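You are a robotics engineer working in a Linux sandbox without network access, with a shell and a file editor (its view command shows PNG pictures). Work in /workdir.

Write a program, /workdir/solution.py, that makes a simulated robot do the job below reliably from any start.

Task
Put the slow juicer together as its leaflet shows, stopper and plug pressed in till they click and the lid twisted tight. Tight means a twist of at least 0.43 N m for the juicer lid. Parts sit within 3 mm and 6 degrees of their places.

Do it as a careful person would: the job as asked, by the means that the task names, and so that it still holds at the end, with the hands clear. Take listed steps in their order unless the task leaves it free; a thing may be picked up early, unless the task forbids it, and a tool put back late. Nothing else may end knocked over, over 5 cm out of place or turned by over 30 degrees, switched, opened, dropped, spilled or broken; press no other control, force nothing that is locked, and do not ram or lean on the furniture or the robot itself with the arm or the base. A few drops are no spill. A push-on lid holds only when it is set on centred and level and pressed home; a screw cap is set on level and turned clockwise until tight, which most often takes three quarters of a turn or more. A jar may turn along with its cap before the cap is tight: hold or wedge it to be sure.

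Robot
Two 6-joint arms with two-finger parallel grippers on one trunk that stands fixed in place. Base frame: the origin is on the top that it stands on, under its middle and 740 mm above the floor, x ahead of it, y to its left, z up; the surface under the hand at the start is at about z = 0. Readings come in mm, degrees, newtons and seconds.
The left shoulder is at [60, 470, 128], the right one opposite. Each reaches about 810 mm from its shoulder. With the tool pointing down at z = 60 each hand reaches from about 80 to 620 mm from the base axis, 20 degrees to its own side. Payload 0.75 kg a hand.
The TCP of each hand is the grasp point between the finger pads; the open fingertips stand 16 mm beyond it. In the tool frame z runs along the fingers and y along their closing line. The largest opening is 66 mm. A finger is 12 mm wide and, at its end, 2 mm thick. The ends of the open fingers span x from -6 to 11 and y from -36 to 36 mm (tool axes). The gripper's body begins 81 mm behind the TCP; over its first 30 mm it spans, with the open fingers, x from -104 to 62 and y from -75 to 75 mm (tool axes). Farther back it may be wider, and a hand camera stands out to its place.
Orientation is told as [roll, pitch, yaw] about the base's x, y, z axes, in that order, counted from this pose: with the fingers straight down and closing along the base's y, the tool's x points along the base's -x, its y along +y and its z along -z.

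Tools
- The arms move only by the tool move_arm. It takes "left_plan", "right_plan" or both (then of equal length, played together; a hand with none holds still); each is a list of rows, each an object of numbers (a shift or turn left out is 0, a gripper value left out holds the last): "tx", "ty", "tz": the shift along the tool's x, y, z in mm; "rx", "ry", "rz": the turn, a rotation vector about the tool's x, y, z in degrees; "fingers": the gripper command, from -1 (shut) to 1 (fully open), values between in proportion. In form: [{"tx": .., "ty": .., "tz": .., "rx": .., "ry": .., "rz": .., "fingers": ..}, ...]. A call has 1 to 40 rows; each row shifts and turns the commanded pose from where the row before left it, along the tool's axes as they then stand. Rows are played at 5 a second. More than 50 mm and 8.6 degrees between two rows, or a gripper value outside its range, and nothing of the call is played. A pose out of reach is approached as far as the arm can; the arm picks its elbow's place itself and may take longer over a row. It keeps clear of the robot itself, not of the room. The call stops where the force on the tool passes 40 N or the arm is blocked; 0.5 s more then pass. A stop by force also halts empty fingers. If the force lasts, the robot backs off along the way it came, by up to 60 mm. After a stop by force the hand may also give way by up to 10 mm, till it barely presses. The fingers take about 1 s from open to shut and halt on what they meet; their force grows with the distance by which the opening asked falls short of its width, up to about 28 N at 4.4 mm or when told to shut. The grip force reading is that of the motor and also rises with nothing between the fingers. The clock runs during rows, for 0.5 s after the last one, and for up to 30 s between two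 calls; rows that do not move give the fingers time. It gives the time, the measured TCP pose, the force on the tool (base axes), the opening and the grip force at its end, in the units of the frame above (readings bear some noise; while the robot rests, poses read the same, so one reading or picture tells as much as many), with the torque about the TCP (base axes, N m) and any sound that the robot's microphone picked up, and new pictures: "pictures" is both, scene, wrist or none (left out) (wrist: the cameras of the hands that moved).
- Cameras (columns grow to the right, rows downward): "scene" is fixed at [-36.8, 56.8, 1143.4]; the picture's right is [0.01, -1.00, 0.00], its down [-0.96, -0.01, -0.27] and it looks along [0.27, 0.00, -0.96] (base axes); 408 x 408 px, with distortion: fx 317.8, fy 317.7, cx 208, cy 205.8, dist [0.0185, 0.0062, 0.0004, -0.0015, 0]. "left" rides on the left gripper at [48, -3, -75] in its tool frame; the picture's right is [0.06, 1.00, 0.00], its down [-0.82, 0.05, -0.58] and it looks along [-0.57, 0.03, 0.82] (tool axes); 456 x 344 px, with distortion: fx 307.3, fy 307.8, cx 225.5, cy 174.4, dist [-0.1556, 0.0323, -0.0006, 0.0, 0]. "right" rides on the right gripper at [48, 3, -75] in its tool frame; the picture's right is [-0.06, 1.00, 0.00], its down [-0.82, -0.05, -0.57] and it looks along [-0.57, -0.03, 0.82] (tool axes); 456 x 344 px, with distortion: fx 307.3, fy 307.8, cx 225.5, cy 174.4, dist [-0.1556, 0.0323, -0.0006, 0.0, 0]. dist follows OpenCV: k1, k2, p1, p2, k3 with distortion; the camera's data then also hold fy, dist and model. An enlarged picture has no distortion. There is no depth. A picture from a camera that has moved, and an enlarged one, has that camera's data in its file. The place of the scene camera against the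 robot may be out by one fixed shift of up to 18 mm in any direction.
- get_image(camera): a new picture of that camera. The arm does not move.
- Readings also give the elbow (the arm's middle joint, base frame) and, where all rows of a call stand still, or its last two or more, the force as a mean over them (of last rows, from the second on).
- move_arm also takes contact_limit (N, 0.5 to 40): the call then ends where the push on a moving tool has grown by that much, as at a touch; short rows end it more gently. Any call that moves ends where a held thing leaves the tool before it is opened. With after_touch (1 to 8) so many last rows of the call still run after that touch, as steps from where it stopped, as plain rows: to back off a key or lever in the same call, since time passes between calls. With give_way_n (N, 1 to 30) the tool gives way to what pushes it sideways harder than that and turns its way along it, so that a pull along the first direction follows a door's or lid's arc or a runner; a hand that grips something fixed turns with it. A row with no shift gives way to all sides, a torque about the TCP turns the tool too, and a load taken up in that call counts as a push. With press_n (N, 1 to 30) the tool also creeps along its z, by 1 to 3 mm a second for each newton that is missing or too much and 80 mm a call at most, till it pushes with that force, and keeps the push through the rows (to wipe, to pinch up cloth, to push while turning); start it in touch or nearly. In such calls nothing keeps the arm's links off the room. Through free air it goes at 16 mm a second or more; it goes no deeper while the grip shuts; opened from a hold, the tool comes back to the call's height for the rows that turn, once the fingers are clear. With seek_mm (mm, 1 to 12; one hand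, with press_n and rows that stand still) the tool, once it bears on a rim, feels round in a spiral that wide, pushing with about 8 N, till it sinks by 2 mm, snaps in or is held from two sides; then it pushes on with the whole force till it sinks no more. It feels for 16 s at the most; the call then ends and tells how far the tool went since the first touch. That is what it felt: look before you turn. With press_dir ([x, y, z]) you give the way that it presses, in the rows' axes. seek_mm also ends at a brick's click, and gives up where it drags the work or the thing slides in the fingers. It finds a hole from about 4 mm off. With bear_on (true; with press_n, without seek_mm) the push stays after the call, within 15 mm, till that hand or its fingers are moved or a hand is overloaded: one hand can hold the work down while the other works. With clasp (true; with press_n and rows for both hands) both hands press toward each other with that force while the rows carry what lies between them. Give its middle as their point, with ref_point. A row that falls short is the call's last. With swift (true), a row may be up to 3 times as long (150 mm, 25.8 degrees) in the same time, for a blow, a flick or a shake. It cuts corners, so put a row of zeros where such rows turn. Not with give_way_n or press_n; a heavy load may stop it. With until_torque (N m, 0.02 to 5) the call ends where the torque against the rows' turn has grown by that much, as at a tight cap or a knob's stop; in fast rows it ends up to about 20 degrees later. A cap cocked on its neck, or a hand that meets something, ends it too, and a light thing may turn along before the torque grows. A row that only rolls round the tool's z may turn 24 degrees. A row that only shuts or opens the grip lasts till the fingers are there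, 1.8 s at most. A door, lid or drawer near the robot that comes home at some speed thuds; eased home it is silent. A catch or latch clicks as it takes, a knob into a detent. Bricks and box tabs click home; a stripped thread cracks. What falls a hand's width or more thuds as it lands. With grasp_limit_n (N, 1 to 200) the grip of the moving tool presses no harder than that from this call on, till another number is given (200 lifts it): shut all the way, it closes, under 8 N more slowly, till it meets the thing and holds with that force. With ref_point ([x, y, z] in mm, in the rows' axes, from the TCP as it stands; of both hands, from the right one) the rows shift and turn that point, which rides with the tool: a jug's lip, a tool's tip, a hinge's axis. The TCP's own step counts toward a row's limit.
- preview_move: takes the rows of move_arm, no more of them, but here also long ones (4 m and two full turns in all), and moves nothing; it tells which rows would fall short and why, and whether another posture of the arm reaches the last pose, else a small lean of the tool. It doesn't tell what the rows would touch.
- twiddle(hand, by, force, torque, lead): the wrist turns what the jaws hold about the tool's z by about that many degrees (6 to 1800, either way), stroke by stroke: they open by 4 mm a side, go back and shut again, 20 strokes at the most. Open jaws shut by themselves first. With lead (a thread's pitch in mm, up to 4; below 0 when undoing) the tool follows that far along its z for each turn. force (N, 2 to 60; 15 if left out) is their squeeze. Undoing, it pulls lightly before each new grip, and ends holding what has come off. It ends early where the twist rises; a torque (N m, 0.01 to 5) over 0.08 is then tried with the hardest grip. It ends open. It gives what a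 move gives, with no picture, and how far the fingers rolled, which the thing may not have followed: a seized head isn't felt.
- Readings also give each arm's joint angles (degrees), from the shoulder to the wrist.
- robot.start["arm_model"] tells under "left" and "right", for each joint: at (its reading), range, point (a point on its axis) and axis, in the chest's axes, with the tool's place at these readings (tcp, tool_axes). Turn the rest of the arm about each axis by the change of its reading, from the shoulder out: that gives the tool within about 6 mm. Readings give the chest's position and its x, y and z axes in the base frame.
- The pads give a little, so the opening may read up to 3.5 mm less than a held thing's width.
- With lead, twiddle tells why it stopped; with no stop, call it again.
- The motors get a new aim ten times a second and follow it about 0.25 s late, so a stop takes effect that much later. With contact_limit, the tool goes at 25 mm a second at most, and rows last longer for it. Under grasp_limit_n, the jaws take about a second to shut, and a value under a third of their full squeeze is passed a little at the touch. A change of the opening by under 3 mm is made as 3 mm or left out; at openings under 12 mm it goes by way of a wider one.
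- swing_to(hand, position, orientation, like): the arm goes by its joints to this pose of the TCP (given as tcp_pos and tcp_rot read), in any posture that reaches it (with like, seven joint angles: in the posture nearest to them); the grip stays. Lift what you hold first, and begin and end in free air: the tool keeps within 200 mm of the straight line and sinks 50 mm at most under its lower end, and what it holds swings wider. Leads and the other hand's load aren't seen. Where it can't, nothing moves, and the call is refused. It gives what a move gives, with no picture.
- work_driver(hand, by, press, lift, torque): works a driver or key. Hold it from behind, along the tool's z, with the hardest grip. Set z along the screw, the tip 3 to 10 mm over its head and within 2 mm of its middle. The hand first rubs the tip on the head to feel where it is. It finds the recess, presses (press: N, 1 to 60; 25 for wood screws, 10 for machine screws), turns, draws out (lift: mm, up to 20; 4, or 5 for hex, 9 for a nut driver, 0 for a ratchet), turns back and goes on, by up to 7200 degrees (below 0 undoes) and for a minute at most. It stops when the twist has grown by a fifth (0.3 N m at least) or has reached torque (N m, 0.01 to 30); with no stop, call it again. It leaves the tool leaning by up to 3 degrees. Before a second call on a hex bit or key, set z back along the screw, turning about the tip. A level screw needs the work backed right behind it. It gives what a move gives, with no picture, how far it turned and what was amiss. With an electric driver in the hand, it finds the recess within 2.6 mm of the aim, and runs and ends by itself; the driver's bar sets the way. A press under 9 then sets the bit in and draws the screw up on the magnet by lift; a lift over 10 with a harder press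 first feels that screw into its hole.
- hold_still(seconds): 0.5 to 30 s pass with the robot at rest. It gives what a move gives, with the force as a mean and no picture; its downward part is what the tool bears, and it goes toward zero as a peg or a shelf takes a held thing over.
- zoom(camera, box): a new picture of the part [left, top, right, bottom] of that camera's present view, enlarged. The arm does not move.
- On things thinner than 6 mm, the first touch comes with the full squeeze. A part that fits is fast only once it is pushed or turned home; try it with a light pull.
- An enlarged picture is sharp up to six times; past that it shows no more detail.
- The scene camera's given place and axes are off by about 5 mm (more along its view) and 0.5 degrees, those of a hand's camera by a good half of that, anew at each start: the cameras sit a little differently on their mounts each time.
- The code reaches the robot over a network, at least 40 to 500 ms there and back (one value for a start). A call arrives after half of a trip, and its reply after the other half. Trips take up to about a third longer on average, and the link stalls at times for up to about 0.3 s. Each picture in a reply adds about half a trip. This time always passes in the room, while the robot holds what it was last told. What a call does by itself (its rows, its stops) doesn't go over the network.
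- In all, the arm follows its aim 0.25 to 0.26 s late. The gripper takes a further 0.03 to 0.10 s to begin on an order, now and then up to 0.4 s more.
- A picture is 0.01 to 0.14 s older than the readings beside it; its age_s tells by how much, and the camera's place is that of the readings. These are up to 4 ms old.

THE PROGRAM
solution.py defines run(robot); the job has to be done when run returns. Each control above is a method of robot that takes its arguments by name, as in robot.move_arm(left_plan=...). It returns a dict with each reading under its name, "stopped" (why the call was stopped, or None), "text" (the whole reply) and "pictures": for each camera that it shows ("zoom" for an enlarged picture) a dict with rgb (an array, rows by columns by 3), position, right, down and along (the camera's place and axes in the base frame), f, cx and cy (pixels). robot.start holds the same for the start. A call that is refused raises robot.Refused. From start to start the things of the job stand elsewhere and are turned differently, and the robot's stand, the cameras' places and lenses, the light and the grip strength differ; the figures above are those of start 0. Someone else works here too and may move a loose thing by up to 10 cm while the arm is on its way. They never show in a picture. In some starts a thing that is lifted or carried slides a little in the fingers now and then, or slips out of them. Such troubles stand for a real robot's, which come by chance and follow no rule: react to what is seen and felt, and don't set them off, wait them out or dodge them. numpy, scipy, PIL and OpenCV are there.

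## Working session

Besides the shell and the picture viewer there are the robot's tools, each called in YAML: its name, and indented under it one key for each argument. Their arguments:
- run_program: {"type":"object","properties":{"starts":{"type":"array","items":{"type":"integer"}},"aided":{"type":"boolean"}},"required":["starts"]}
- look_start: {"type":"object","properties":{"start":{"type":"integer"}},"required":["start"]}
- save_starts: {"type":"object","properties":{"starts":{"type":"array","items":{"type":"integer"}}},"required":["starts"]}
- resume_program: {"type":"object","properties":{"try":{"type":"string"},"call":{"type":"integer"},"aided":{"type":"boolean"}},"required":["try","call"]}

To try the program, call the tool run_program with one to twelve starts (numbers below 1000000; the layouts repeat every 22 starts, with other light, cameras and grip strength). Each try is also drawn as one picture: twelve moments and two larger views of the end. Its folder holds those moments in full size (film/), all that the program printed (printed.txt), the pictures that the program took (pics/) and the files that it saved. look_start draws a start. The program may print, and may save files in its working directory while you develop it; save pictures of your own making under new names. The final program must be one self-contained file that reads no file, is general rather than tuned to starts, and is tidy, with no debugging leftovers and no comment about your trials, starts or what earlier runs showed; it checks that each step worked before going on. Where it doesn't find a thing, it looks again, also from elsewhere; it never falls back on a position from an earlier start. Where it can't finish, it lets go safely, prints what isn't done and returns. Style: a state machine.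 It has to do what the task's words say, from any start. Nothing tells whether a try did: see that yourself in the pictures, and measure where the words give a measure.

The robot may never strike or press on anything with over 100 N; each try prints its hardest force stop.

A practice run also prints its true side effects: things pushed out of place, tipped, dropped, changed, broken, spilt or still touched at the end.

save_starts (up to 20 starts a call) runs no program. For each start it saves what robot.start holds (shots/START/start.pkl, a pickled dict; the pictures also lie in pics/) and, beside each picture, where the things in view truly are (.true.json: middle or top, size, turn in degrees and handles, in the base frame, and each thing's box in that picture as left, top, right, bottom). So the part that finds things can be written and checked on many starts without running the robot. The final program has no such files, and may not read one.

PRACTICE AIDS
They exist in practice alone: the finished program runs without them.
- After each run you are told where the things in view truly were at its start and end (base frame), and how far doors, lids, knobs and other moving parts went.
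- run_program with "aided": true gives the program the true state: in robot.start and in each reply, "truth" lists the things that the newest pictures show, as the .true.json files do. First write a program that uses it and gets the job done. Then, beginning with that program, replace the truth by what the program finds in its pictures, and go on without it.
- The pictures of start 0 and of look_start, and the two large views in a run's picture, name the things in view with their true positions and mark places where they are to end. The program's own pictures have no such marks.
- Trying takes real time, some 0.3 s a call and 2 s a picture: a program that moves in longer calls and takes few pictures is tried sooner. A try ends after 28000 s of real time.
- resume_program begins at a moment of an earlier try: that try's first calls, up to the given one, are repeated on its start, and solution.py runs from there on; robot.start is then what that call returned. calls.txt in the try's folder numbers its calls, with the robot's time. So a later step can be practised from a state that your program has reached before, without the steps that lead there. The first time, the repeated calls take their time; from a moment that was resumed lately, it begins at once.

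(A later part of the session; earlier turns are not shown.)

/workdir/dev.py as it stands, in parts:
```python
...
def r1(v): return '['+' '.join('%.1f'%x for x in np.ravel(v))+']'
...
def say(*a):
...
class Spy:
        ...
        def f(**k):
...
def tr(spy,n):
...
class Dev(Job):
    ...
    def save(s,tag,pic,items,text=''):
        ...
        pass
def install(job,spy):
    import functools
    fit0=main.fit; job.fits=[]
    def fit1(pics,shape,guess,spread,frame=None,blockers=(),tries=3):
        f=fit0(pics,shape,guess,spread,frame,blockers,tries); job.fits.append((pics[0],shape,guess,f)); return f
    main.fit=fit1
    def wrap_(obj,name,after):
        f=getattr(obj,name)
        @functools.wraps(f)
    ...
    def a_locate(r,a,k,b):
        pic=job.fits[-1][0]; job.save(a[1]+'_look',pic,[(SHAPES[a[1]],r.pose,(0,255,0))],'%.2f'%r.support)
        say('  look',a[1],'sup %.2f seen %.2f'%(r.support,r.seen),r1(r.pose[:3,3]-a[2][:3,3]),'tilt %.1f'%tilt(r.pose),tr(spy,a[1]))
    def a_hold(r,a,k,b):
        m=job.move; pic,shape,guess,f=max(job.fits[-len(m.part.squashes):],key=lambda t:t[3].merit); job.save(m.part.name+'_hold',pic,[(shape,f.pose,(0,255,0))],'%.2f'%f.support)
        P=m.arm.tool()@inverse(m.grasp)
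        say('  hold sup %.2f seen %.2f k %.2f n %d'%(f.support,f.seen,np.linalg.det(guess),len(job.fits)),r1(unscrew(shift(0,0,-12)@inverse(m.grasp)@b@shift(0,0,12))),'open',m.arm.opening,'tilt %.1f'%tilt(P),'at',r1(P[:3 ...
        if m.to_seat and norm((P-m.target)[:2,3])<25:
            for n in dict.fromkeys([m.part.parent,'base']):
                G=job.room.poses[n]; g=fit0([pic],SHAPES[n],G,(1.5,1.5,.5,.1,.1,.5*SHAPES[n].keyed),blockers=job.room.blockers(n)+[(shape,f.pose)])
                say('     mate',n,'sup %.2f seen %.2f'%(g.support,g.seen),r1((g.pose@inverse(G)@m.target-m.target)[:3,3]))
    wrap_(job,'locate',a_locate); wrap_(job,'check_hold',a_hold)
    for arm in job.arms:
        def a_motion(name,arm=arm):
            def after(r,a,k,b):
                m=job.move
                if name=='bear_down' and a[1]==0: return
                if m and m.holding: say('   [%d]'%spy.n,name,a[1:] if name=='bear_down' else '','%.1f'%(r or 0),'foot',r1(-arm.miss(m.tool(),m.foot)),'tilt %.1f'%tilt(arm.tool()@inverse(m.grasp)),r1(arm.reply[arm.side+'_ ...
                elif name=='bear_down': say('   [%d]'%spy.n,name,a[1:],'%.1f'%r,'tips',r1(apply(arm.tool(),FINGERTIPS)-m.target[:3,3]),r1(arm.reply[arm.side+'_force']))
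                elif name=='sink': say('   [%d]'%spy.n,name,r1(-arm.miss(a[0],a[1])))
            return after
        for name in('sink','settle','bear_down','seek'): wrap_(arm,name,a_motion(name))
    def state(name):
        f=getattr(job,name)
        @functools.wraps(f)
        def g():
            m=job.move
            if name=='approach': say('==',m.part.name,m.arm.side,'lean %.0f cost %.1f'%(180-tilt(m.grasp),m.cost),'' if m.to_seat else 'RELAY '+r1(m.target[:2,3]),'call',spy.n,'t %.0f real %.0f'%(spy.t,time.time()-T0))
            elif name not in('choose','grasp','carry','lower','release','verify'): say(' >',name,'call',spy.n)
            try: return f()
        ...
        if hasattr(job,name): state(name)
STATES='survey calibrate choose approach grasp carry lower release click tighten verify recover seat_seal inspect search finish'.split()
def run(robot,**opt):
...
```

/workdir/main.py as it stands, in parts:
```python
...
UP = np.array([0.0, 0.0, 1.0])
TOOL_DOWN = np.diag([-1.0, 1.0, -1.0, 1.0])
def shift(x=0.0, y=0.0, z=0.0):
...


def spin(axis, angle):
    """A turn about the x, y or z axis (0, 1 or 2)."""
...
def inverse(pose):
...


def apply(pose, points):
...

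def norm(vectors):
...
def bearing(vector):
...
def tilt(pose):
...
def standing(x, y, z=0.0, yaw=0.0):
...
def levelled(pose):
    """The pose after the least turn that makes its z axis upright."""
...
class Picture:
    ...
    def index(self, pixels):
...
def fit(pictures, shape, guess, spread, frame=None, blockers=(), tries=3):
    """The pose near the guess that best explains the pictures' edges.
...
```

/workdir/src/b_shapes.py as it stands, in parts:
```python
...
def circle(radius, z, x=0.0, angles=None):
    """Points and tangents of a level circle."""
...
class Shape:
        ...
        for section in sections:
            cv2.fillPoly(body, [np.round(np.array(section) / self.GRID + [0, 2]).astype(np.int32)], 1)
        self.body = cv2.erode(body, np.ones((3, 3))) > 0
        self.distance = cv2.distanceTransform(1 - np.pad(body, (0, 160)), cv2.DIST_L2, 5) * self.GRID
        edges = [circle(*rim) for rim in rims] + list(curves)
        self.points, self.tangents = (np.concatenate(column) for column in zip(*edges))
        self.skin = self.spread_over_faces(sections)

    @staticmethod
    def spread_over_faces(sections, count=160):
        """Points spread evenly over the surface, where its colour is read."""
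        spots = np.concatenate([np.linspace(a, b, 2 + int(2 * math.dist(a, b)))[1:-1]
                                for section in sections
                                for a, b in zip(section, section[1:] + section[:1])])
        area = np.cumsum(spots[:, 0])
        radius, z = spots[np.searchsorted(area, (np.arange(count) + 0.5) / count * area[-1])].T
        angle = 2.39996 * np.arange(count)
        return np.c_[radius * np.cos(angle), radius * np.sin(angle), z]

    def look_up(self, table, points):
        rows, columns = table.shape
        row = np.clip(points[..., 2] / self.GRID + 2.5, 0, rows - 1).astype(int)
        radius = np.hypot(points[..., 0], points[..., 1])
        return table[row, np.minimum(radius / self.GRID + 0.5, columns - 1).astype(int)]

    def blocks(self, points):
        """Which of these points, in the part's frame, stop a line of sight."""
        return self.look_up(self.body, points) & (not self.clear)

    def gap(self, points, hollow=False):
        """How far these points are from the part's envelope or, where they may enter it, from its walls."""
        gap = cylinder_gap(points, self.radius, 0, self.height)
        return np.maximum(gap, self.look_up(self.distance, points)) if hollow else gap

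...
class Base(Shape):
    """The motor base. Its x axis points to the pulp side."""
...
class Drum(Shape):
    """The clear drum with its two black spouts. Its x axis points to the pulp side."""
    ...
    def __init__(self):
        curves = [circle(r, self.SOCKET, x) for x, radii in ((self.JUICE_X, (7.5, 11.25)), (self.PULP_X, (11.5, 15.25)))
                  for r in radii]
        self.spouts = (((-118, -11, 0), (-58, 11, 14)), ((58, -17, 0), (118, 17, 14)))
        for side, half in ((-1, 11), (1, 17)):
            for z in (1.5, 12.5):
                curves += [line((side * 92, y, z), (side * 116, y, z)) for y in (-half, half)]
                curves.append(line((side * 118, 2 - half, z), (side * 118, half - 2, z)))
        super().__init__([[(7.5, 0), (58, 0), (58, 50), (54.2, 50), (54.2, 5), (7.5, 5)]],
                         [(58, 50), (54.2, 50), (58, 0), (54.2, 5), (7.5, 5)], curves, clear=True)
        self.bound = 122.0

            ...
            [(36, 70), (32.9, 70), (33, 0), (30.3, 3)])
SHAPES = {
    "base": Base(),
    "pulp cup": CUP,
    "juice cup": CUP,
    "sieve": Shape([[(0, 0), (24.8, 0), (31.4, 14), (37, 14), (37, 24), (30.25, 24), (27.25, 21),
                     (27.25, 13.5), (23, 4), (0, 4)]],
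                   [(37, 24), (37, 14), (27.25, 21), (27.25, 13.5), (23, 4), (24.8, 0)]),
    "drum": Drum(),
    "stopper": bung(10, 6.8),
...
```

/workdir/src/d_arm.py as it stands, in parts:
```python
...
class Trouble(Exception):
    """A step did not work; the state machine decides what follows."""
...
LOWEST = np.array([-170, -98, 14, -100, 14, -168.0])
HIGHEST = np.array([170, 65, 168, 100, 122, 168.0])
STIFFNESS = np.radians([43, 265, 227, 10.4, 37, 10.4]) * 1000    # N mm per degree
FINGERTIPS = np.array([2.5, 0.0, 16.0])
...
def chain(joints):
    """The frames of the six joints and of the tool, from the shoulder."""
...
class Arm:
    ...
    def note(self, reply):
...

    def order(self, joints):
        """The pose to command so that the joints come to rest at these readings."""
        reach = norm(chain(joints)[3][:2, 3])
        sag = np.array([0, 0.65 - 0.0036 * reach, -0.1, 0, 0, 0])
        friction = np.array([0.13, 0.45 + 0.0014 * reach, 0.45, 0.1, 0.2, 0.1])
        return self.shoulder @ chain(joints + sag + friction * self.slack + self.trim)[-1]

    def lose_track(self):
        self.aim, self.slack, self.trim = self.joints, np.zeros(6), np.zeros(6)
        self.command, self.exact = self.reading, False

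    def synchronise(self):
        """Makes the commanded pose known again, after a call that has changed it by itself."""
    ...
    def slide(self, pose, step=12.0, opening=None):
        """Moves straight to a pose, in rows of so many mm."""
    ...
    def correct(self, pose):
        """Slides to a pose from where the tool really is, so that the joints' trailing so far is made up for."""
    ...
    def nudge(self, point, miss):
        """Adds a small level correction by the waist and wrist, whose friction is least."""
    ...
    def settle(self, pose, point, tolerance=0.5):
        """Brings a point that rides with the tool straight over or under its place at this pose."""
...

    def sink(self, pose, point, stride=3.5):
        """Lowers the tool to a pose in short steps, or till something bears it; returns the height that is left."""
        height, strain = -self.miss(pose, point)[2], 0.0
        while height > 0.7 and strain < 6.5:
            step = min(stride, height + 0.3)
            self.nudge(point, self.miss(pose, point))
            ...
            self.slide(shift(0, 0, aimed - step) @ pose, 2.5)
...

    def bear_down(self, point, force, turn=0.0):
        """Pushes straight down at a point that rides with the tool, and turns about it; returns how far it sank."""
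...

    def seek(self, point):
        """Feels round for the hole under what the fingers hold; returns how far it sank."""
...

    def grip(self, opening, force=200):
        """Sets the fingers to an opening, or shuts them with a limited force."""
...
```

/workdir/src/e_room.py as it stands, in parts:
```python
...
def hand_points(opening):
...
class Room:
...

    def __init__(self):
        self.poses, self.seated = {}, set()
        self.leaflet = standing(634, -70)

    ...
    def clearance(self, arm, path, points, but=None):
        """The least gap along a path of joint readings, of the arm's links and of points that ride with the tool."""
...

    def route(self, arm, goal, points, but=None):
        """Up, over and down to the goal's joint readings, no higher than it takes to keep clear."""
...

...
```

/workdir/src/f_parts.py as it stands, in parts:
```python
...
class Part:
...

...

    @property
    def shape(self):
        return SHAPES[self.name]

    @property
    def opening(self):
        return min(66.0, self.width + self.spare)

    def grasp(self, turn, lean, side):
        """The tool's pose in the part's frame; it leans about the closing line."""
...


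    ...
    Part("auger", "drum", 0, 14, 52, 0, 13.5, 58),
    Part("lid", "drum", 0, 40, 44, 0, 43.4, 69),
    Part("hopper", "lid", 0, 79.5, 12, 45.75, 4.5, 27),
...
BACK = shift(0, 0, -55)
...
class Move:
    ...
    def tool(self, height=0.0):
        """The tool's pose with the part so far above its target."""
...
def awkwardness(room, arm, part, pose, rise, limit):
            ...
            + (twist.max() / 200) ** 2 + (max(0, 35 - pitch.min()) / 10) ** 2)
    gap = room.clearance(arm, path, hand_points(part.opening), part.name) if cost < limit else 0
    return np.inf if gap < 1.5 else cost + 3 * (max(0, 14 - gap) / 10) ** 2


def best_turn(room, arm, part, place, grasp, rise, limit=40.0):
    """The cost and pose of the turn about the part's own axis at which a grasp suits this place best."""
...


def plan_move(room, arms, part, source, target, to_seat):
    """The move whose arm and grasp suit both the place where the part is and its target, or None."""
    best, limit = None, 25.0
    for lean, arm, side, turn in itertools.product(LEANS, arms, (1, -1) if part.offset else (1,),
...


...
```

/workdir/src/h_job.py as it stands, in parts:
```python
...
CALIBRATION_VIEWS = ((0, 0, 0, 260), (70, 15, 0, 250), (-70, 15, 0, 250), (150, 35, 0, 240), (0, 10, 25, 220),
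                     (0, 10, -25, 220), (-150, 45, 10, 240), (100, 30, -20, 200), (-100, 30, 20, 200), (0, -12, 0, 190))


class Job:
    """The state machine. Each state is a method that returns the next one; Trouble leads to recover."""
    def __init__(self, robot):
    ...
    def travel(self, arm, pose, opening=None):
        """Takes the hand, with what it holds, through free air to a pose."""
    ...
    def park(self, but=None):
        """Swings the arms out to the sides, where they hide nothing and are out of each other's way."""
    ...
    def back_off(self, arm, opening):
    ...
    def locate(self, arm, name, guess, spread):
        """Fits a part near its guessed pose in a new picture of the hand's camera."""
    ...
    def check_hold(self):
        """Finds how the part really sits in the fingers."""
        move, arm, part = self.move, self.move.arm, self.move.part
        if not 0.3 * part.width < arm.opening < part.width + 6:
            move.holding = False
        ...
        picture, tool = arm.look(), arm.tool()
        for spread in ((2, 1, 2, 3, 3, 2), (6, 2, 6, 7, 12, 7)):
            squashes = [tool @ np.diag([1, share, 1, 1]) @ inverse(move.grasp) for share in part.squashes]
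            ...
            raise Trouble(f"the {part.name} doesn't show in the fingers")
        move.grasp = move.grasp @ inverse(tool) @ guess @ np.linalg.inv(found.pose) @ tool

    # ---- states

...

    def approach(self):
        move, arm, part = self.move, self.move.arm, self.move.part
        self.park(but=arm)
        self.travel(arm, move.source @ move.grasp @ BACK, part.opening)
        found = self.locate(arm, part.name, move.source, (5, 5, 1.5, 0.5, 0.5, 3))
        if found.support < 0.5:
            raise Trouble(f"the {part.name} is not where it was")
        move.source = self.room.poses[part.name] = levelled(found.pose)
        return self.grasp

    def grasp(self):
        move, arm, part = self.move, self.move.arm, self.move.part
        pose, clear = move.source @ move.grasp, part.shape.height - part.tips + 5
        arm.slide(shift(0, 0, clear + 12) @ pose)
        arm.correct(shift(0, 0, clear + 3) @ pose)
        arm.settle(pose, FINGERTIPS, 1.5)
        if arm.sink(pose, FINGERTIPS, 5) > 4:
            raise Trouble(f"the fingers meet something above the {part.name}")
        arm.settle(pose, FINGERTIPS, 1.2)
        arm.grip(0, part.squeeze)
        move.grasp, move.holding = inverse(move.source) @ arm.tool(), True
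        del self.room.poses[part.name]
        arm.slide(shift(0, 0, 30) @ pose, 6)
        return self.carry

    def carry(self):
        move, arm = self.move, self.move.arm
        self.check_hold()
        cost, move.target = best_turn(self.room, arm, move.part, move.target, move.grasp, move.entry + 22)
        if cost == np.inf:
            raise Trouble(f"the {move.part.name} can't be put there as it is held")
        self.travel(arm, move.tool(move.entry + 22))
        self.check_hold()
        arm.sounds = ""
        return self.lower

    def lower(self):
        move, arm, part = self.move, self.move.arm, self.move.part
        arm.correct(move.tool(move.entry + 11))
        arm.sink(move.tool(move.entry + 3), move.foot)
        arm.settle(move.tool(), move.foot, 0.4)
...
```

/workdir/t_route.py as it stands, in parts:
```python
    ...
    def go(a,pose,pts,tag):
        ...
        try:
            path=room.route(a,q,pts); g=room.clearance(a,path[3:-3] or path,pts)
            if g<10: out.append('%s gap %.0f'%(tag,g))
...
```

```bash
cd /workdir; python - <<'E'
p='/workdir/src/d_arm.py'; s=open(p).read()
a=s.index('    def order(self'); b=s.index('    def lose_track')
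s=s[:a]+'''    @staticmethod
    def trailing(joints):
        """How far each joint rests from its command through weight, and through friction against its motion."""
        reach = norm(chain(joints)[3][:2, 3])
        return (np.array([0, 0.65 - 0.0036 * reach, -0.1, 0, 0, 0]),
                np.array([0.13, 0.45 + 0.0014 * reach, 0.45, 0.1, 0.2, 0.1]))

    def order(self, joints):
        """The pose to command so that the joints come to rest at these readings."""
        sag, friction = self.trailing(joints)
        return self.shoulder @ chain(joints + sag + friction * self.slack + self.trim)[-1]

    def pushing(self, point):
        """The force with which the shoulder, beyond its friction, pushes down at a point that rides with the tool."""
        lead = self.aim + self.trim - self.joints + self.trailing(self.aim)[1] * (self.slack - 1)
        return lead[1] * STIFFNESS[1] / norm((apply(self.tool(), point) - self.stand[:3, 3])[:2])

'''+s[b:]
a=s.index('    def sink(self'); b=s.index('    def bear_down')
s=s[:a]+'''    def sink(self, pose, point, stride=3.5, force=6.0):
        """Lowers the tool to a pose in short steps, or till it bears with this force; returns the height left."""
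        steered = np.zeros(2)
        for _ in range(40):
            miss = self.miss(pose, point)
            if miss[2] > -0.7:
                break
            wanted = steered + miss[:2]
            wanted *= 5 / max(5.0, norm(wanted))
            self.nudge(point, wanted - steered)
            steered, step = wanted, min(stride, max(1.5, 0.3 - miss[2]))
            self.slide(shift(0, 0, (apply(self.tool(self.aim), point) - apply(pose, point))[2] - step) @ pose, 2.5)
            if self.pushing(point) > force and self.miss(pose, point)[2] - miss[2] < 0.4 * step:
                break
        return -self.miss(pose, point)[2]

    def come_down(self, pose, point, clear, tolerance, stride=3.5):
        """From at least 11 mm higher, lines up at a clear height above a pose and sinks; returns the height left."""
        self.correct(shift(0, 0, clear + 7) @ pose)
        self.sink(shift(0, 0, clear) @ pose, point)
        self.settle(pose, point, tolerance)
        return self.sink(pose, point, stride)

    def rise(self, height):
        self.aim, self.trim = self.joints, np.zeros(6)
        self.slide(shift(0, 0, height) @ self.tool(), 5)

'''+s[b:]
a=s.index('    def seek(self'); b=s.index('    def grip(')
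s=s[:a]+s[b:]
open(p,'w').write(s)

p='/workdir/src/e_room.py'; s=open(p).read()
a=s.index('    def route(self')
s=s[:a]+'''    def route(self, arm, goal, points):
        """Up, over and down to the goal's joint readings, no higher and no more roundabout than it takes."""
        pairs = sorted(itertools.product(self.risers(arm, arm.aim, points), self.risers(arm, goal, points)),
                       key=lambda pair: len(pair[0][0]) + len(pair[1][0]))
        random = np.random.default_rng(len(self.seated))
        ways = [(pair, np.zeros(6)) for pair in pairs]
        ways += [(pairs[random.integers(len(pairs))], random.normal(size=6) * (0, 10, 15, 15, 15, 50))
                 for _ in range(200)]
        best, best_score = None, -np.inf
        for ((up, up_gap), (down, down_gap)), detour in ways:
            if best_score >= (14 if detour.any() else 28):
                break
            count = 2 + int(max(norm(arm.tool(up[-1])[:3, 3] - arm.tool(down[-1])[:3, 3]) / 24,
                                (np.abs(up[-1] - down[-1]) + 2 * np.abs(detour)).max() / 5))
            shares = np.linspace(0, 1, count + 1)
            shares = (shares + shares ** 2 * (3 - 2 * shares))[:, None] / 2
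            over = list(np.clip(up[-1] + (down[-1] - up[-1]) * shares + detour * np.sin(np.pi * shares),
                                LOWEST - 2, HIGHEST + 2))
            if min(up_gap, down_gap) > best_score + 1:
                score = min(self.clearance(arm, over, points), up_gap, down_gap, 28.0)
                if score > best_score + 1 or score == 28:
                    best, best_score = up[1:] + over + down[::-1][1:], score
        if best_score < 5:
            raise Trouble(f"the {arm.side} arm has no free way")
        return best

    def risers(self, arm, joints, points):
        """Ways up from these joint readings, of growing height, each with its clearance."""
        pose, path, ways, gap = arm.tool(joints), [joints], [], np.inf
        spare = max(0.0, 28 - self.clearance(arm, path, points))
        for rise in range(0, 280, 20):
            if rise:
                higher = arm.reach(shift(0, 0, 20) @ pose)
                path = path + [path[-1] - (0, 2.5, 0, 0, 0, 0) if higher is None else higher]
                pose = arm.tool(path[-1])
                gap = min(gap, self.clearance(arm, path[-1:], points) + spare)
            if rise in (0, 40, 80, 140, 200, 260):
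                ways.append((path, gap))
        return ways


'''
open(p,'w').write(s)

p='/workdir/src/b_shapes.py'; s=open(p).read()
s=s.replace('''    def __init__(self):
        curves = [circle(r, self.SOCKET''','''    def __init__(self, rims):
        curves = [circle(r, self.SOCKET''')
s=s.replace('''(54.2, 5), (7.5, 5)]],
                         [(58, 50), (54.2, 50), (58, 0), (54.2, 5), (7.5, 5)], curves, clear=True)''','''(54.2, 5), (7.5, 5)]], rims, curves, clear=True)''')
s=s.replace('"drum": Drum(),','"drum": Drum([(58, 50), (54.2, 50), (58, 0), (54.2, 5), (7.5, 5)]),')
s=s.replace("SHAPES = {","SPOUTS = Drum([])\nSHAPES = {")
open(p,'w').write(s)

p='/workdir/src/f_parts.py'; s=open(p).read()
s=s.replace('''    gap = room.clearance(arm, path, hand_points(part.opening), part.name) if cost < limit else 0
    return np.inf if gap < 1.5 else cost + 3 * (max(0, 14 - gap) / 10) ** 2
''','''    gap = room.clearance(arm, path, hand_points(part.opening), part.name) if cost < limit else -np.inf
    return cost + 3 * (max(0, 14 - gap) / 10) ** 2 + 8 * max(0, 1.5 - gap)
''')
s=s.replace("limit=40.0","limit=45.0").replace("best, limit = None, 25.0","best, limit = None, 18.0")
s=s.replace('''    @property
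    def entry(self):
        return self.part.entry if self.to_seat else 6.0
''','''    @property
    def entry(self):
        return self.part.entry if self.to_seat and not self.touch_up else 1.0

    @property
    def touch_up(self):
        """Whether the part already stands in its seat and only has to be shifted a little."""
        return self.part.parent != "drum" and self.to_seat and norm((self.source - self.target)[:3, 3]) < 9
''')
s=s.replace('"lid", "drum", 0, 40, 44','"lid", "drum", 0, 41, 12')
open(p,'w').write(s)

p='/workdir/src/h_job.py'; s=open(p).read()
s=s.replace('''(0, -12, 0, 190))
''','''(0, -12, 0, 190))
SEARCH = [(radius * math.cos(2.4 * k), radius * math.sin(2.4 * k), (0, 2, -2, 3.5, -3.5)[k % 5])
          for k, radius in enumerate(0.75 * np.sqrt(np.arange(12)))]
''')
s=s.replace('''        if not 0.3 * part.width < arm.opening < part.width + 6:''','''        if not 0.45 * part.width * min(part.squashes) < arm.opening < part.width + 6:''')
s=s.replace("((2, 1, 2, 3, 3, 2), (6, 2, 6, 7, 12, 7))","((1, 1, 2, 2.5, 2.5, 3.5), (5, 2, 6, 7, 12, 8))")
a=s.index('    def approach(self')
s=s[:a]+'''    def approach(self):
        move, arm, part = self.move, self.move.arm, self.move.part
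        self.park(but=arm)
        self.travel(arm, move.source @ move.grasp @ BACK, part.opening)
        on_table = move.source[2, 3] < 5
        spread = (5, 5, 1.5, 0.5, 0.5, 3) if on_table else (2.5, 2.5, 2, 3, 3, 2)
        found = self.locate(arm, part.name, move.source, spread)
        if found.support < 0.5:
            raise Trouble(f"the {part.name} is not where it was")
        move.source = self.room.poses[part.name] = levelled(found.pose) if on_table else found.pose
        return self.accept if move.touch_up and self.sits_well(part) else self.grasp

    def grasp(self):
        move, arm, part = self.move, self.move.arm, self.move.part
        pose, clear = move.source @ move.grasp, part.shape.height - part.tips + 4
        arm.slide(shift(0, 0, clear + 14) @ pose)
        if arm.come_down(pose, FINGERTIPS, clear, 1.5, 5) > 4:
            raise Trouble(f"the fingers meet something above the {part.name}")
        arm.settle(pose, FINGERTIPS, 1.2)
        arm.grip(0, part.squeeze)
        move.grasp, move.holding = inverse(move.source) @ arm.tool(), True
        del self.room.poses[part.name]
        arm.rise(10 if move.touch_up else 30)
        return self.carry

    def carry(self):
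        move, arm, part = self.move, self.move.arm, self.move.part
        self.check_hold()
        if not move.touch_up:
            hover = move.entry + (40 if part.name in BUNGS else 22)
            cost, move.target = best_turn(self.room, arm, part, move.target, move.grasp, hover)
            if cost == np.inf:
                raise Trouble(f"the {part.name} can't be put there as it is held")
            self.travel(arm, move.tool(hover))
            picture = self.check_hold()
            if move.to_seat and part.name in BUNGS:
                self.follow_drum(picture, [(part.shape, arm.tool() @ inverse(move.grasp))])
                move.target[:2, 3] = self.room.seat(part)[:2, 3]
                arm.slide(move.tool(move.entry + 18))
        arm.sounds = ""
        return self.lower

    def follow_drum(self, picture, blockers):
        """The drum has some play on the base; its black spouts tell where it stands now."""
        found = fit([picture], SPOUTS, self.room.poses["drum"], (0.8, 0.8, 0.2, 0.1, 0.1, 1.2),
                    blockers=self.room.blockers("drum") + blockers)
        if found.support > 0.4 and found.seen > 0.15:
            self.room.poses["drum"] = found.pose

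    def lower(self):
        """Lowers the part gently; where it comes to rest on an edge, lifts it and tries a little to the side."""
        move, arm, part = self.move, self.move.arm, self.move.part
        height = move.entry
        for x, y, turn in SEARCH:
            place = shift(x, y) @ move.target @ spin(2, turn * part.shape.keyed)
            height = arm.come_down(place @ move.grasp, move.foot, height + 3, 0.4)
            if part.name == "auger" and 3 < height < 30:
                height = self.turn_in()
            if height < 3:
                return self.release
            arm.rise(16)
        raise Trouble(f"the {part.name} stays {height:.0f} mm above its place")

    def turn_in(self):
        """Turns the auger to and fro under a light push till its socket takes the six-sided shaft."""
        move, arm = self.move, self.move.arm
        start = move.height()
        for turn in [6] * 6 + [-6] * 12:
            move.target = move.target @ spin(2, turn)
            arm.bear_down(move.foot, 6, turn)
            if move.height() < start - 2.5:
                arm.bear_down(move.foot, 0)
                return arm.sink(move.tool(), move.foot)
        return move.height()

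    def release(self):
        move, arm, part = self.move, self.move.arm, self.move.part
        if move.to_seat and part.name in BUNGS:
            self.push_till_click(move.foot, 24)
        self.back_off(arm, part.opening)
        move.holding = False
        self.room.poses[part.name] = shift(0, 0, -part.drop * move.to_seat) @ move.target
        if not move.to_seat:
            return self.choose
        fasten = {"stopper": self.click, "plug": self.click, "seal": self.push_seal, "lid": self.tighten}
        return fasten.get(part.name, self.verify)

    def push_till_click(self, point, most):
        arm = self.move.arm
        for force in range(8, most + 1, 4):
            if "snap" in arm.sounds:
                break
            arm.bear_down(point, force)

    def click(self):
        """Presses a bung that hasn't clicked yet home with the shut fingertips."""
        move, arm = self.move, self.move.arm
        if "snap" not in arm.sounds:
            pose = move.tool()
            corner = FINGERTIPS + (np.clip(-60 * pose[2, 0], -5, 5), 0, 0)
            pose = shift(*apply(move.target, (0, 0, move.part.shape.height - 2)) - apply(pose, corner)) @ pose
            arm.slide(shift(0, 0, 24) @ pose, opening=0)
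            arm.come_down(pose, corner, 9, 0.8)
            self.push_till_click(corner, 36)
            self.back_off(arm, 0)
        return self.verify

    def over_shaft(self, height):
        """The right arm takes over, upright over the shaft; returns its pose with the fingertips at this height."""
        arm = self.move.arm = self.arms[0]
        self.park(but=arm)
        base = self.room.poses["base"][:3, 3]
        return standing(*base + UP * (height + FINGERTIPS[2]), bearing(base - arm.shoulder[:3, 3])) @ TOOL_DOWN

    def push_seal(self):
        """The fingertips straddle the shaft and push the seal down to the drum's floor."""
        top = Base.DECK + Drum.FLOOR + SHAPES["seal"].height
        pose, arm = self.over_shaft(top - 2) @ shift(-FINGERTIPS[0]), self.move.arm
        self.travel(arm, shift(0, 0, 45) @ pose, 16)
        arm.come_down(pose, FINGERTIPS, 29, 0.5)
        for force in (10, 14, 18, 22):
            if arm.sink(pose, FINGERTIPS, force=force) < 3.5:
                break
        arm.bear_down(FINGERTIPS, 14)
        self.back_off(arm, 30)
        return self.verify

    def tighten(self):
        pose, arm = self.over_shaft(self.room.poses["lid"][2, 3] + 54), self.move.arm
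        self.travel(arm, shift(0, 0, 60) @ pose, 66)
        arm.come_down(pose, (0, 0, 16), 43, 1.0, 7)
        arm.settle(pose, (0, 0, 16))
        for torque in (0.3, 0.5, 0.6):
            arm.note(self.robot.twiddle(hand=arm.side, by=500, force=28, torque=torque, lead=3))
        arm.synchronise()
        self.back_off(arm, 66)
        return self.verify

    def sits_well(self, part):
        off = inverse(self.room.seat(part)) @ self.room.poses[part.name]
        return norm(off[:2, 3]) < (2.3 if part.name == "sieve" else 1.6) and abs(off[2, 3]) < 2.2 and tilt(off) < 3

    def verify(self):
        move, part = self.move, self.move.part
        found = self.locate(move.arm, part.name, self.room.poses[part.name], (2, 2, 2.5, 1.5, 1.5, 1.5))
        if part.name in STANDING_FREE:
            self.room.poses[part.name] = found.pose
            if not self.sits_well(part):
                return self.choose
        return self.accept

    def accept(self):
        room, part = self.room, self.move.part
        seat = room.seat(part)
        if part.name in STANDING_FREE:
            seat[:2, 3] = room.poses[part.name][:2, 3]
        room.poses[part.name] = seat
        room.seated.add(part.name)
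        if part.name in ("plug", "pusher"):
            room.seated -= {"sieve"}
        return self.choose

    def recover(self):
        move = self.move
        if move and move.holding:
            move.arm.synchronise()
            move.arm.rise(float(np.clip(move.entry + 22 - move.height(), 10, 90)))
            return self.carry
        return self.survey


def run(robot):
    Job(robot).run()
'''
s=s.replace('''@ np.linalg.inv(found.pose) @ tool
''','''@ np.linalg.inv(found.pose) @ tool
        return picture
''')
s=s.replace("SEARCH = [",'''BUNGS = ("stopper", "plug")
STANDING_FREE = ("pulp cup", "juice cup", "sieve")
SEARCH = [''')
open(p,'w').write(s)

p='/workdir/dev.py'; s=open(p).read()
a=s.index("        if m.to_seat and norm((P-m.target)"); b=s.index("    wrap_(job,'locate'")
s=s[:a]+'''        keep('hold',m.part.name,pic,f.pose)
    def keep(kind,name,pic,pose):
        pickle.dump(dict(kind=kind,name=name,rgb=pic.rgb,cam=pic.pose,focal=pic.focal,centre=pic.centre,lens=pic.lens,fingers=(pic.blockers[0][0].half*2,pic.blockers[0][1]),pose=pose,poses=dict(job.room.poses),seated=set(job.room.seated),truth=dict(spy.truth),off=job.off),open('p%03d.pkl'%job.k,'wb'))
    def a_drum(r,a,k,b):
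        pic,shape,G,g=job.fits[-1]; job.save('spouts',pic,[(shape,g.pose,(0,255,0))],'%.2f'%g.support); m=job.move; B=job.room.poses['base']
        say('     spouts sup %.2f seen %.2f'%(g.support,g.seen),r1((g.pose-B)[:2,3]),'yaw %.1f'%(bearing(g.pose[:,0])-bearing(B[:,0])),tr(spy,'drum'))
    wrap_(job,'follow_drum',a_drum)
'''+s[b:]
s=s.replace("'tilt %.1f'%tilt(r.pose),tr(spy,a[1]))","'tilt %.1f'%tilt(r.pose),tr(spy,a[1])); keep('look',a[1],pic,r.pose)")
s=s.replace("r1(arm.reply[arm.side+'_force']),arm.opening)","r1(arm.reply[arm.side+'_force']),arm.opening,PUSH(arm))").replace("r1(-arm.miss(a[0],a[1])))","r1(-arm.miss(a[0],a[1])),PUSH(arm))")
s=s.replace("for name in('sink','settle','bear_down','seek'): wrap_(arm,name,a_motion(name))","""for name in('come_down','bear_down','sink'): wrap_(arm,name,a_motion(name))
        def pushing(point,arm=arm,f=arm.pushing):
            v=f(point); PU.append(v); return v
        arm.pushing=pushing""")
s=s.replace("if name=='bear_down' and a[1]==0: return","if name=='bear_down' and a[1]==0 or name=='sink' and sys._getframe(2).f_code.co_name=='come_down': return").replace("elif name=='sink':","else:")
s=s.replace("def install(job,spy):","PU=[]\ndef PUSH(arm):\n    t='P '+' '.join('%.0f'%v for v in PU); PU.clear(); return t\ndef install(job,spy):")
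s=s.replace("seat_seal","push_seal")
open(p,'w').write(s)
E
./build.sh; sed -i 's/room.clearance(a,path\[3:-3\] or path,pts)/room.clearance(a,path[3:-3] or path,pts)/' t_route.py; python t_route.py; python t_plan.py; python -c "import dev"
```

```text
0 [] 4.7s
1 [] 5.6s
2 [] 5.9s
3 [] 5.2s
4 ['seal approach gap 7'] 10.1s
5 [] 4.5s
6 [] 4.8s
7 [] 4.9s
8 [] 4.7s
9 [] 4.3s
10 [] 4.0s
11 [] 4.2s
0 [320. -70.] r0/0 r10/0 l0/0 l20/1 l10/0 r0/0 r10/2 r0/4 r10/3 r0/0 l30/3 r0/0 r20/1 1.8s
1 [320. -70.] r0/0 r10/0 r10/1 l20/1 r10/2 r0/0 l20/3 r0/4 r0/3 r0/0 l30/3 r0/0 r20/1 2.1s
2 [370. -70.] r0/0 r20/2 r20/2 l20/2 NONE stopper r10/0 NONE seal r0/4 r10/3 r10/0 l40/5 r10/1 r30/3 2.4s
3 [320. -70.] r0/0 r10/0 r10/1 l20/1 l10/0 r10/0 r0/1 r0/4 r0/3 r0/0 r20/1 r0/0 r20/1 2.0s
4 [289. -67.] r0/0 r10/0 r10/1 l10/0 l20/2 r20/2 r10/5 r0/4 r0/3 r0/0 l30/3 r0/0 r20/1 2.4s
5 [285. -52.] r0/0 r10/1 r10/1 l0/0 l0/0 r0/0 r0/1 r0/4 r0/3 r0/0 l20/2 r0/0 r20/1 1.6s
6 [308. -78.] r0/0 r10/0 r10/1 l20/1 l10/0 r0/0 r0/1 r0/4 r0/3 r0/0 l30/3 r0/0 r20/2 2.1s
7 [348. -46.] r0/0 r20/1 r20/2 l10/1 r10/3 r10/3 r0/1 r0/4 r20/4 r10/0 l30/3 r10/1 r30/2 2.0s
8 [320. -70.] r0/0 r10/0 r10/1 l20/1 l20/4 r10/0 r0/1 r0/4 r0/3 r0/0 r30/2 r10/0 r20/1 2.2s
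9 [361. -65.] r0/0 r20/1 r20/2 l20/1 l10/0 r10/1 r10/2 r0/4 r10/3 r10/0 l30/4 r10/0 r30/4 2.1s
10 [320. -70.] r0/0 r10/0 r10/1 l20/1 l10/1 r10/0 r0/1 r0/4 r0/3 r0/0 l30/3 r0/0 r20/1 2.0s
11 [316. -68.] r0/0 r10/0 r10/1 l20/1 r10/3 r0/0 r0/1 r0/4 r10/3 r0/0 l30/3 r0/0 r20/1 2.0s
```

run_program:
  starts: [0,1,3,5,2]
  aided: true

```text
start 0: the program ran to its end; ended at 967 s after 533 calls; force stops 0; side effects: none; picture: runs/017_start0/film.png
truly, at the start (base frame, mm): juicer base middle [320.0, -70.0, 69.0], turned -90.0 degrees; juice cup middle [201.0, -329.0, 35.0], turned 66.0 degrees; pulp cup middle [373.0, -517.0, 35.0], turned -116.0 degrees; foam sieve middle [182.0, 53.0, 12.0], turned 157.0 degrees; juicer drum middle [475.0, 190.0, 25.0], turned -90.0 degrees; shaft seal middle [165.0, -175.0, 5.0], turned 178.0 degrees; wiper cage middle [381.0, -342.0, 28.0], turned -76.0 degrees; juice strainer middle [469.0, -19.0, 33.0], turned -74.0 degrees; juicer auger middle [530.0, -404.0, 35.0], turned 69.0 degrees; feed hopper middle [469.0, -199.0, 18.0], turned -90.0 degrees; food pusher middle [142.0, -114.0, 40.0], turned 36.0 degrees; drip stopper middle [136.0, 168.0, 11.0], turned 76.0 degrees; pulp plug middle [163.0, -227.0, 11.0], turned 69.0 degrees; juicer lid middle [327.0, 261.0, 46.0], turned -6.0 degrees; puzzle slider middle [325.0, 480.0, 14.0], turned -90.0 degrees; locking bone middle [235.0, 480.0, 11.0], turned -90.0 degrees
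truly, at the end (base frame, mm): juicer base middle [320.0, -70.0, 69.0], turned -90.0 degrees; juice cup middle [319.0, 62.0, 47.0], turned 123.0 degrees; pulp cup middle [319.0, -202.0, 47.0], turned -61.0 degrees; foam sieve middle [318.0, 63.0, 80.0], turned 178.0 degrees; juicer drum middle [320.0, -71.0, 130.0], turned -91.0 degrees; juicer auger middle [320.0, -70.0, 154.0], turned 143.0 degrees; food pusher middle [142.0, -114.0, 40.0], turned 36.0 degrees; drip stopper middle [322.0, 7.0, 130.0], turned 54.0 degrees; pulp plug middle [318.0, -150.0, 130.0], turned 86.0 degrees; juicer lid middle [320.0, -71.0, 191.0], turned 109.0 degrees; puzzle board middle [310.0, 810.0, 33.0], turned -90.0 degrees; feeder leaflet middle [429.0, -955.0, 133.0], turned -90.0 degrees; hiding cup middle [465.0, 840.0, 21.0], turned -90.0 degrees; feeder cover middle [149.0, -715.0, 15.0], turned -90.0 degrees; nectar basin middle [150.0, -950.0, 34.0], turned -90.0 degrees; locking bone middle [235.0, 565.0, 11.0], turned -90.0 degrees
carry: the fingers don't hold the hopper
approach: the hopper is not where it was
choose: no arm can take the hopper
choose: no arm can take the hopper
choose: no arm can take the hopper
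choose: no arm can take the hopper

start 1: the program ran to its end; ended at 519 s after 306 calls; force stops 1, the hardest at 69 N; side effects: none; picture: runs/017_start1/film.png
truly, at the start (base frame, mm): juicer base middle [320.0, -70.0, 69.0], turned -90.0 degrees; juice cup middle [257.0, -351.0, 35.0], turned -74.0 degrees; pulp cup middle [257.0, -463.0, 35.0], turned 127.0 degrees; foam sieve middle [186.0, -211.0, 12.0], turned -83.0 degrees; juicer drum middle [475.0, 190.0, 25.0], turned -90.0 degrees; shaft seal middle [49.0, 126.0, 5.0], turned -8.0 degrees; wiper cage middle [423.0, -332.0, 28.0], turned -77.0 degrees; juice strainer middle [585.0, -383.0, 33.0], turned 179.0 degrees; juicer auger middle [529.0, -491.0, 35.0], turned 78.0 degrees; feed hopper middle [465.0, -131.0, 18.0], turned -85.0 degrees; food pusher middle [172.0, 96.0, 40.0], turned -153.0 degrees; drip stopper middle [192.0, -138.0, 11.0], turned -83.0 degrees; pulp plug middle [80.0, -243.0, 11.0], turned 125.0 degrees; juicer lid middle [275.0, 244.0, 46.0], turned -86.0 degrees; puzzle slider middle [325.0, 480.0, 14.0], turned -90.0 degrees; puzzle wheel middle [445.0, 535.0, 11.0], turned -90.0 degrees
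truly, at the end (base frame, mm): juicer base middle [320.0, -70.0, 69.0], turned -90.0 degrees; juice cup middle [319.0, 60.0, 47.0], turned -14.0 degrees; pulp cup middle [320.0, -202.0, 47.0], turned -179.0 degrees; foam sieve middle [319.0, 61.0, 80.0], turned -48.0 degrees; juicer drum middle [321.0, -70.0, 130.0], turned -91.0 degrees; shaft seal middle [319.0, -70.0, 116.0], turned 77.0 degrees; wiper cage middle [423.0, -332.0, 28.0], turned -77.0 degrees; juice strainer middle [585.0, -383.0, 33.0], turned 179.0 degrees; juicer auger middle [529.0, -491.0, 35.0], turned 78.0 degrees; feed hopper middle [465.0, -131.0, 18.0], turned -85.0 degrees; food pusher middle [172.0, 96.0, 40.0], turned -153.0 degrees; drip stopper middle [322.0, 8.0, 130.0], turned 30.0 degrees; pulp plug middle [320.0, -149.0, 130.0], turned 134.0 degrees; juicer lid middle [275.0, 244.0, 46.0], turned -86.0 degrees; juicer leaflet middle [634.0, -70.0, 133.0], turned -90.0 degrees
push_seal: the right arm stopped in row 3 (right hand): the force on the tool passed its limit at 69 N (the readings are from after the stop); the commanded pose is now the measured one
grasp: the right arm stopped in row 6 (right hand): the held thing left the tool; the commanded pose is now the measured one
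recover: the right arm stopped in row 5 (right hand): the held thing left the tool; the commanded pose is now the measured one
carry: the fingers don't hold the seal
carry: the right arm stopped in row 3 (right hand): the held thing left the tool; the commanded pose is now the measured one
carry: the fingers don't hold the seal

start 3: the program ran to its end; ended at 575 s after 311 calls; force stops 1, the hardest at 40 N; side effects: none; picture: runs/017_start3/film.png
truly, at the start (base frame, mm): juicer base middle [320.0, -70.0, 69.0], turned -90.0 degrees; juice cup middle [240.0, -371.0, 35.0], turned -180.0 degrees; pulp cup middle [206.0, -481.0, 35.0], turned 88.0 degrees; foam sieve middle [105.0, -225.0, 12.0], turned -63.0 degrees; juicer drum middle [475.0, 190.0, 25.0], turned -90.0 degrees; shaft seal middle [118.0, -92.0, 5.0], turned 66.0 degrees; wiper cage middle [424.0, -326.0, 28.0], turned 3.0 degrees; juice strainer middle [575.0, -385.0, 33.0], turned -132.0 degrees; juicer auger middle [402.0, -435.0, 35.0], turned 162.0 degrees; feed hopper middle [467.0, -201.0, 18.0], turned -84.0 degrees; food pusher middle [187.0, -2.0, 40.0], turned 159.0 degrees; drip stopper middle [360.0, 177.0, 11.0], turned 73.0 degrees; pulp plug middle [107.0, -341.0, 11.0], turned -76.0 degrees; juicer lid middle [140.0, 125.0, 46.0], turned -99.0 degrees; puzzle slider middle [325.0, 480.0, 14.0], turned -90.0 degrees; locking bone middle [235.0, 480.0, 11.0], turned -90.0 degrees
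truly, at the end (base frame, mm): juicer base middle [320.0, -70.0, 69.0], turned -90.0 degrees; juice cup middle [318.0, 63.0, 47.0], turned -107.0 degrees; pulp cup middle [320.0, -202.0, 47.0], turned 119.0 degrees; foam sieve middle [320.0, 63.0, 80.0], turned -51.0 degrees; juicer drum middle [320.0, -69.0, 130.0], turned -89.0 degrees; shaft seal middle [321.0, -67.0, 137.0], turned 47.0 degrees; wiper cage middle [424.0, -326.0, 28.0], turned 3.0 degrees; juice strainer middle [575.0, -385.0, 33.0], turned -132.0 degrees; juicer auger middle [402.0, -435.0, 35.0], turned 162.0 degrees; feed hopper middle [467.0, -201.0, 18.0], turned -84.0 degrees; food pusher middle [187.0, -2.0, 40.0], turned 159.0 degrees; drip stopper middle [319.0, 9.0, 130.0], turned 45.0 degrees; juicer lid middle [140.0, 125.0, 46.0], turned -99.0 degrees; juicer leaflet middle [634.0, -70.0, 133.0], turned -90.0 degrees; locking bone middle [235.0, 565.0, 11.0], turned -90.0 degrees; puzzle slider middle [325.0, 565.0, 14.0], turned -90.0 degrees
push_seal: the right arm stopped in row 3 (right hand): the force on the tool passed its limit at 40 N (the readings are from after the stop); the commanded pose is now the measured one
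survey: the right arm stopped in row 2 (right hand): the held thing left the tool; the commanded pose is now the measured one
grasp: the right arm stopped in row 6 (right hand): the held thing left the tool; the commanded pose is now the measured one
carry: the fingers don't hold the seal
approach: the seal is not where it was
approach: the seal is not where it was

start 5: the program ran to its end; ended at 574 s after 332 calls; force stops 1, the hardest at 40 N; side effects: sj base is still touched; picture: runs/017_start5/film.png
truly, at the start (base frame, mm): juicer base middle [285.0, -52.0, 69.0], turned -93.0 degrees; juice cup middle [261.0, -330.0, 35.0], turned -107.0 degrees; pulp cup middle [242.0, -459.0, 35.0], turned 1.0 degrees; foam sieve middle [75.0, -294.0, 12.0], turned 123.0 degrees; juicer drum middle [460.0, 116.0, 25.0], turned -84.0 degrees; shaft seal middle [445.0, -127.0, 5.0], turned -67.0 degrees; wiper cage middle [387.0, -355.0, 28.0], turned -90.0 degrees; juice strainer middle [526.0, -365.0, 33.0], turned 171.0 degrees; juicer auger middle [353.0, -486.0, 35.0], turned 125.0 degrees; feed hopper middle [455.0, -229.0, 18.0], turned -95.0 degrees; food pusher middle [104.0, 128.0, 40.0], turned -88.0 degrees; drip stopper middle [120.0, -31.0, 11.0], turned 37.0 degrees; pulp plug middle [83.0, -102.0, 11.0], turned -142.0 degrees; juicer lid middle [235.0, 268.0, 46.0], turned -169.0 degrees; puzzle slider middle [325.0, 480.0, 14.0], turned -90.0 degrees; puzzle wheel middle [445.0, 535.0, 11.0], turned -90.0 degrees
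truly, at the end (base frame, mm): juicer base middle [285.0, -52.0, 69.0], turned -93.0 degrees; juice cup middle [291.0, 78.0, 47.0], turned -59.0 degrees; pulp cup middle [278.0, -183.0, 47.0], turned 57.0 degrees; foam sieve middle [292.0, 79.0, 80.0], turned 141.0 degrees; juicer drum middle [284.0, -52.0, 130.0], turned -92.0 degrees; shaft seal middle [284.0, -52.0, 122.0], turned -32.0 degrees; wiper cage middle [387.0, -355.0, 28.0], turned -90.0 degrees; juice strainer middle [526.0, -365.0, 33.0], turned 171.0 degrees; juicer auger middle [353.0, -486.0, 35.0], turned 125.0 degrees; feed hopper middle [455.0, -229.0, 18.0], turned -95.0 degrees; food pusher middle [104.0, 128.0, 40.0], turned -88.0 degrees; drip stopper middle [287.0, 26.0, 130.0], turned 179.0 degrees; pulp plug middle [282.0, -131.0, 130.0], turned -150.0 degrees; juicer lid middle [235.0, 268.0, 46.0], turned -169.0 degrees; puzzle board middle [310.0, 810.0, 33.0], turned -90.0 degrees; juicer leaflet middle [634.0, -70.0, 133.0], turned -90.0 degrees
push_seal: the right arm stopped in row 3 (right hand): the force on the tool passed its limit at 40 N (the readings are from after the stop); the commanded pose is now the measured one
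grasp: the right arm stopped in row 6 (right hand): the held thing left the tool; the commanded pose is now the measured one
carry: the fingers don't hold the seal
grasp: the right arm stopped in row 6 (right hand): the held thing left the tool; the commanded pose is now the measured one
carry: the fingers don't hold the seal
grasp: the right arm stopped in row 6 (right hand): the held thing left the tool; the commanded pose is now the measured one

start 2: the program ran to its end; ended at 590 s after 348 calls; force stops 6, the hardest at 40 N; side effects: sj stopper is still touched; picture: runs/017_start2/film.png
truly, at the start (base frame, mm): juicer base middle [370.0, -70.0, 69.0], turned -90.0 degrees; juice cup middle [185.0, -383.0, 35.0], turned 1.0 degrees; pulp cup middle [291.0, -330.0, 35.0], turned 14.0 degrees; foam sieve middle [221.0, -174.0, 12.0], turned -157.0 degrees; juicer drum middle [525.0, 190.0, 25.0], turned -90.0 degrees; shaft seal middle [518.0, -45.0, 5.0], turned -54.0 degrees; wiper cage middle [457.0, -325.0, 28.0], turned -94.0 degrees; juice strainer middle [636.0, -415.0, 33.0], turned 118.0 degrees; juicer auger middle [493.0, -447.0, 35.0], turned -176.0 degrees; feed hopper middle [525.0, -200.0, 18.0], turned -90.0 degrees; food pusher middle [104.0, 69.0, 40.0], turned -53.0 degrees; drip stopper middle [498.0, -106.0, 11.0], turned 148.0 degrees; pulp plug middle [237.0, -11.0, 11.0], turned -87.0 degrees; juicer lid middle [346.0, 214.0, 46.0], turned 169.0 degrees; locking bone middle [285.0, 480.0, 11.0], turned -90.0 degrees; puzzle slider middle [375.0, 480.0, 14.0], turned -90.0 degrees
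truly, at the end (base frame, mm): juicer base middle [370.0, -70.0, 69.0], turned -90.0 degrees; juice cup middle [370.0, 63.0, 47.0], turned 87.0 degrees; pulp cup middle [369.0, -202.0, 47.0], turned 15.0 degrees; foam sieve middle [370.0, 63.0, 80.0], turned -113.0 degrees; juicer drum middle [370.0, -71.0, 130.0], turned -89.0 degrees; shaft seal middle [518.0, -45.0, 5.0], turned -54.0 degrees; wiper cage middle [457.0, -325.0, 28.0], turned -94.0 degrees; juice strainer middle [636.0, -415.0, 33.0], turned 118.0 degrees; juicer auger middle [493.0, -447.0, 35.0], turned -176.0 degrees; feed hopper middle [525.0, -200.0, 18.0], turned -90.0 degrees; food pusher middle [104.0, 69.0, 40.0], turned -53.0 degrees; drip stopper middle [368.0, 6.0, 132.0], turned 103.0 degrees; pulp plug middle [237.0, -11.0, 11.0], turned -87.0 degrees; juicer lid middle [346.0, 214.0, 46.0], turned 169.0 degrees; juicer leaflet middle [684.0, -70.0, 133.0], turned -90.0 degrees
release: the right arm stopped in row 3 (right hand): the force on the tool passed its limit at 40 N (the readings are from after the stop); the commanded pose is now the measured one
release: the right arm stopped in row 3 (right hand): the force on the tool passed its limit at 40 N (the readings are from after the stop); the commanded pose is now the measured one
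release: the right arm stopped in row 3 (right hand): the force on the tool passed its limit at 40 N (the readings are from after the stop); the commanded pose is now the measured one
release: the right arm stopped in row 2 (right hand): the force on the tool passed its limit at 40 N (the readings are from after the stop); the commanded pose is now the measured one
release: the right arm stopped in row 3 (right hand): the force on the tool passed its limit at 40 N (the readings are from after the stop); the commanded pose is now the measured one
release: the right arm stopped in row 2 (right hand): the force on the tool passed its limit at 40 N (the readings are from after the stop); the commanded pose is now the measured one
```

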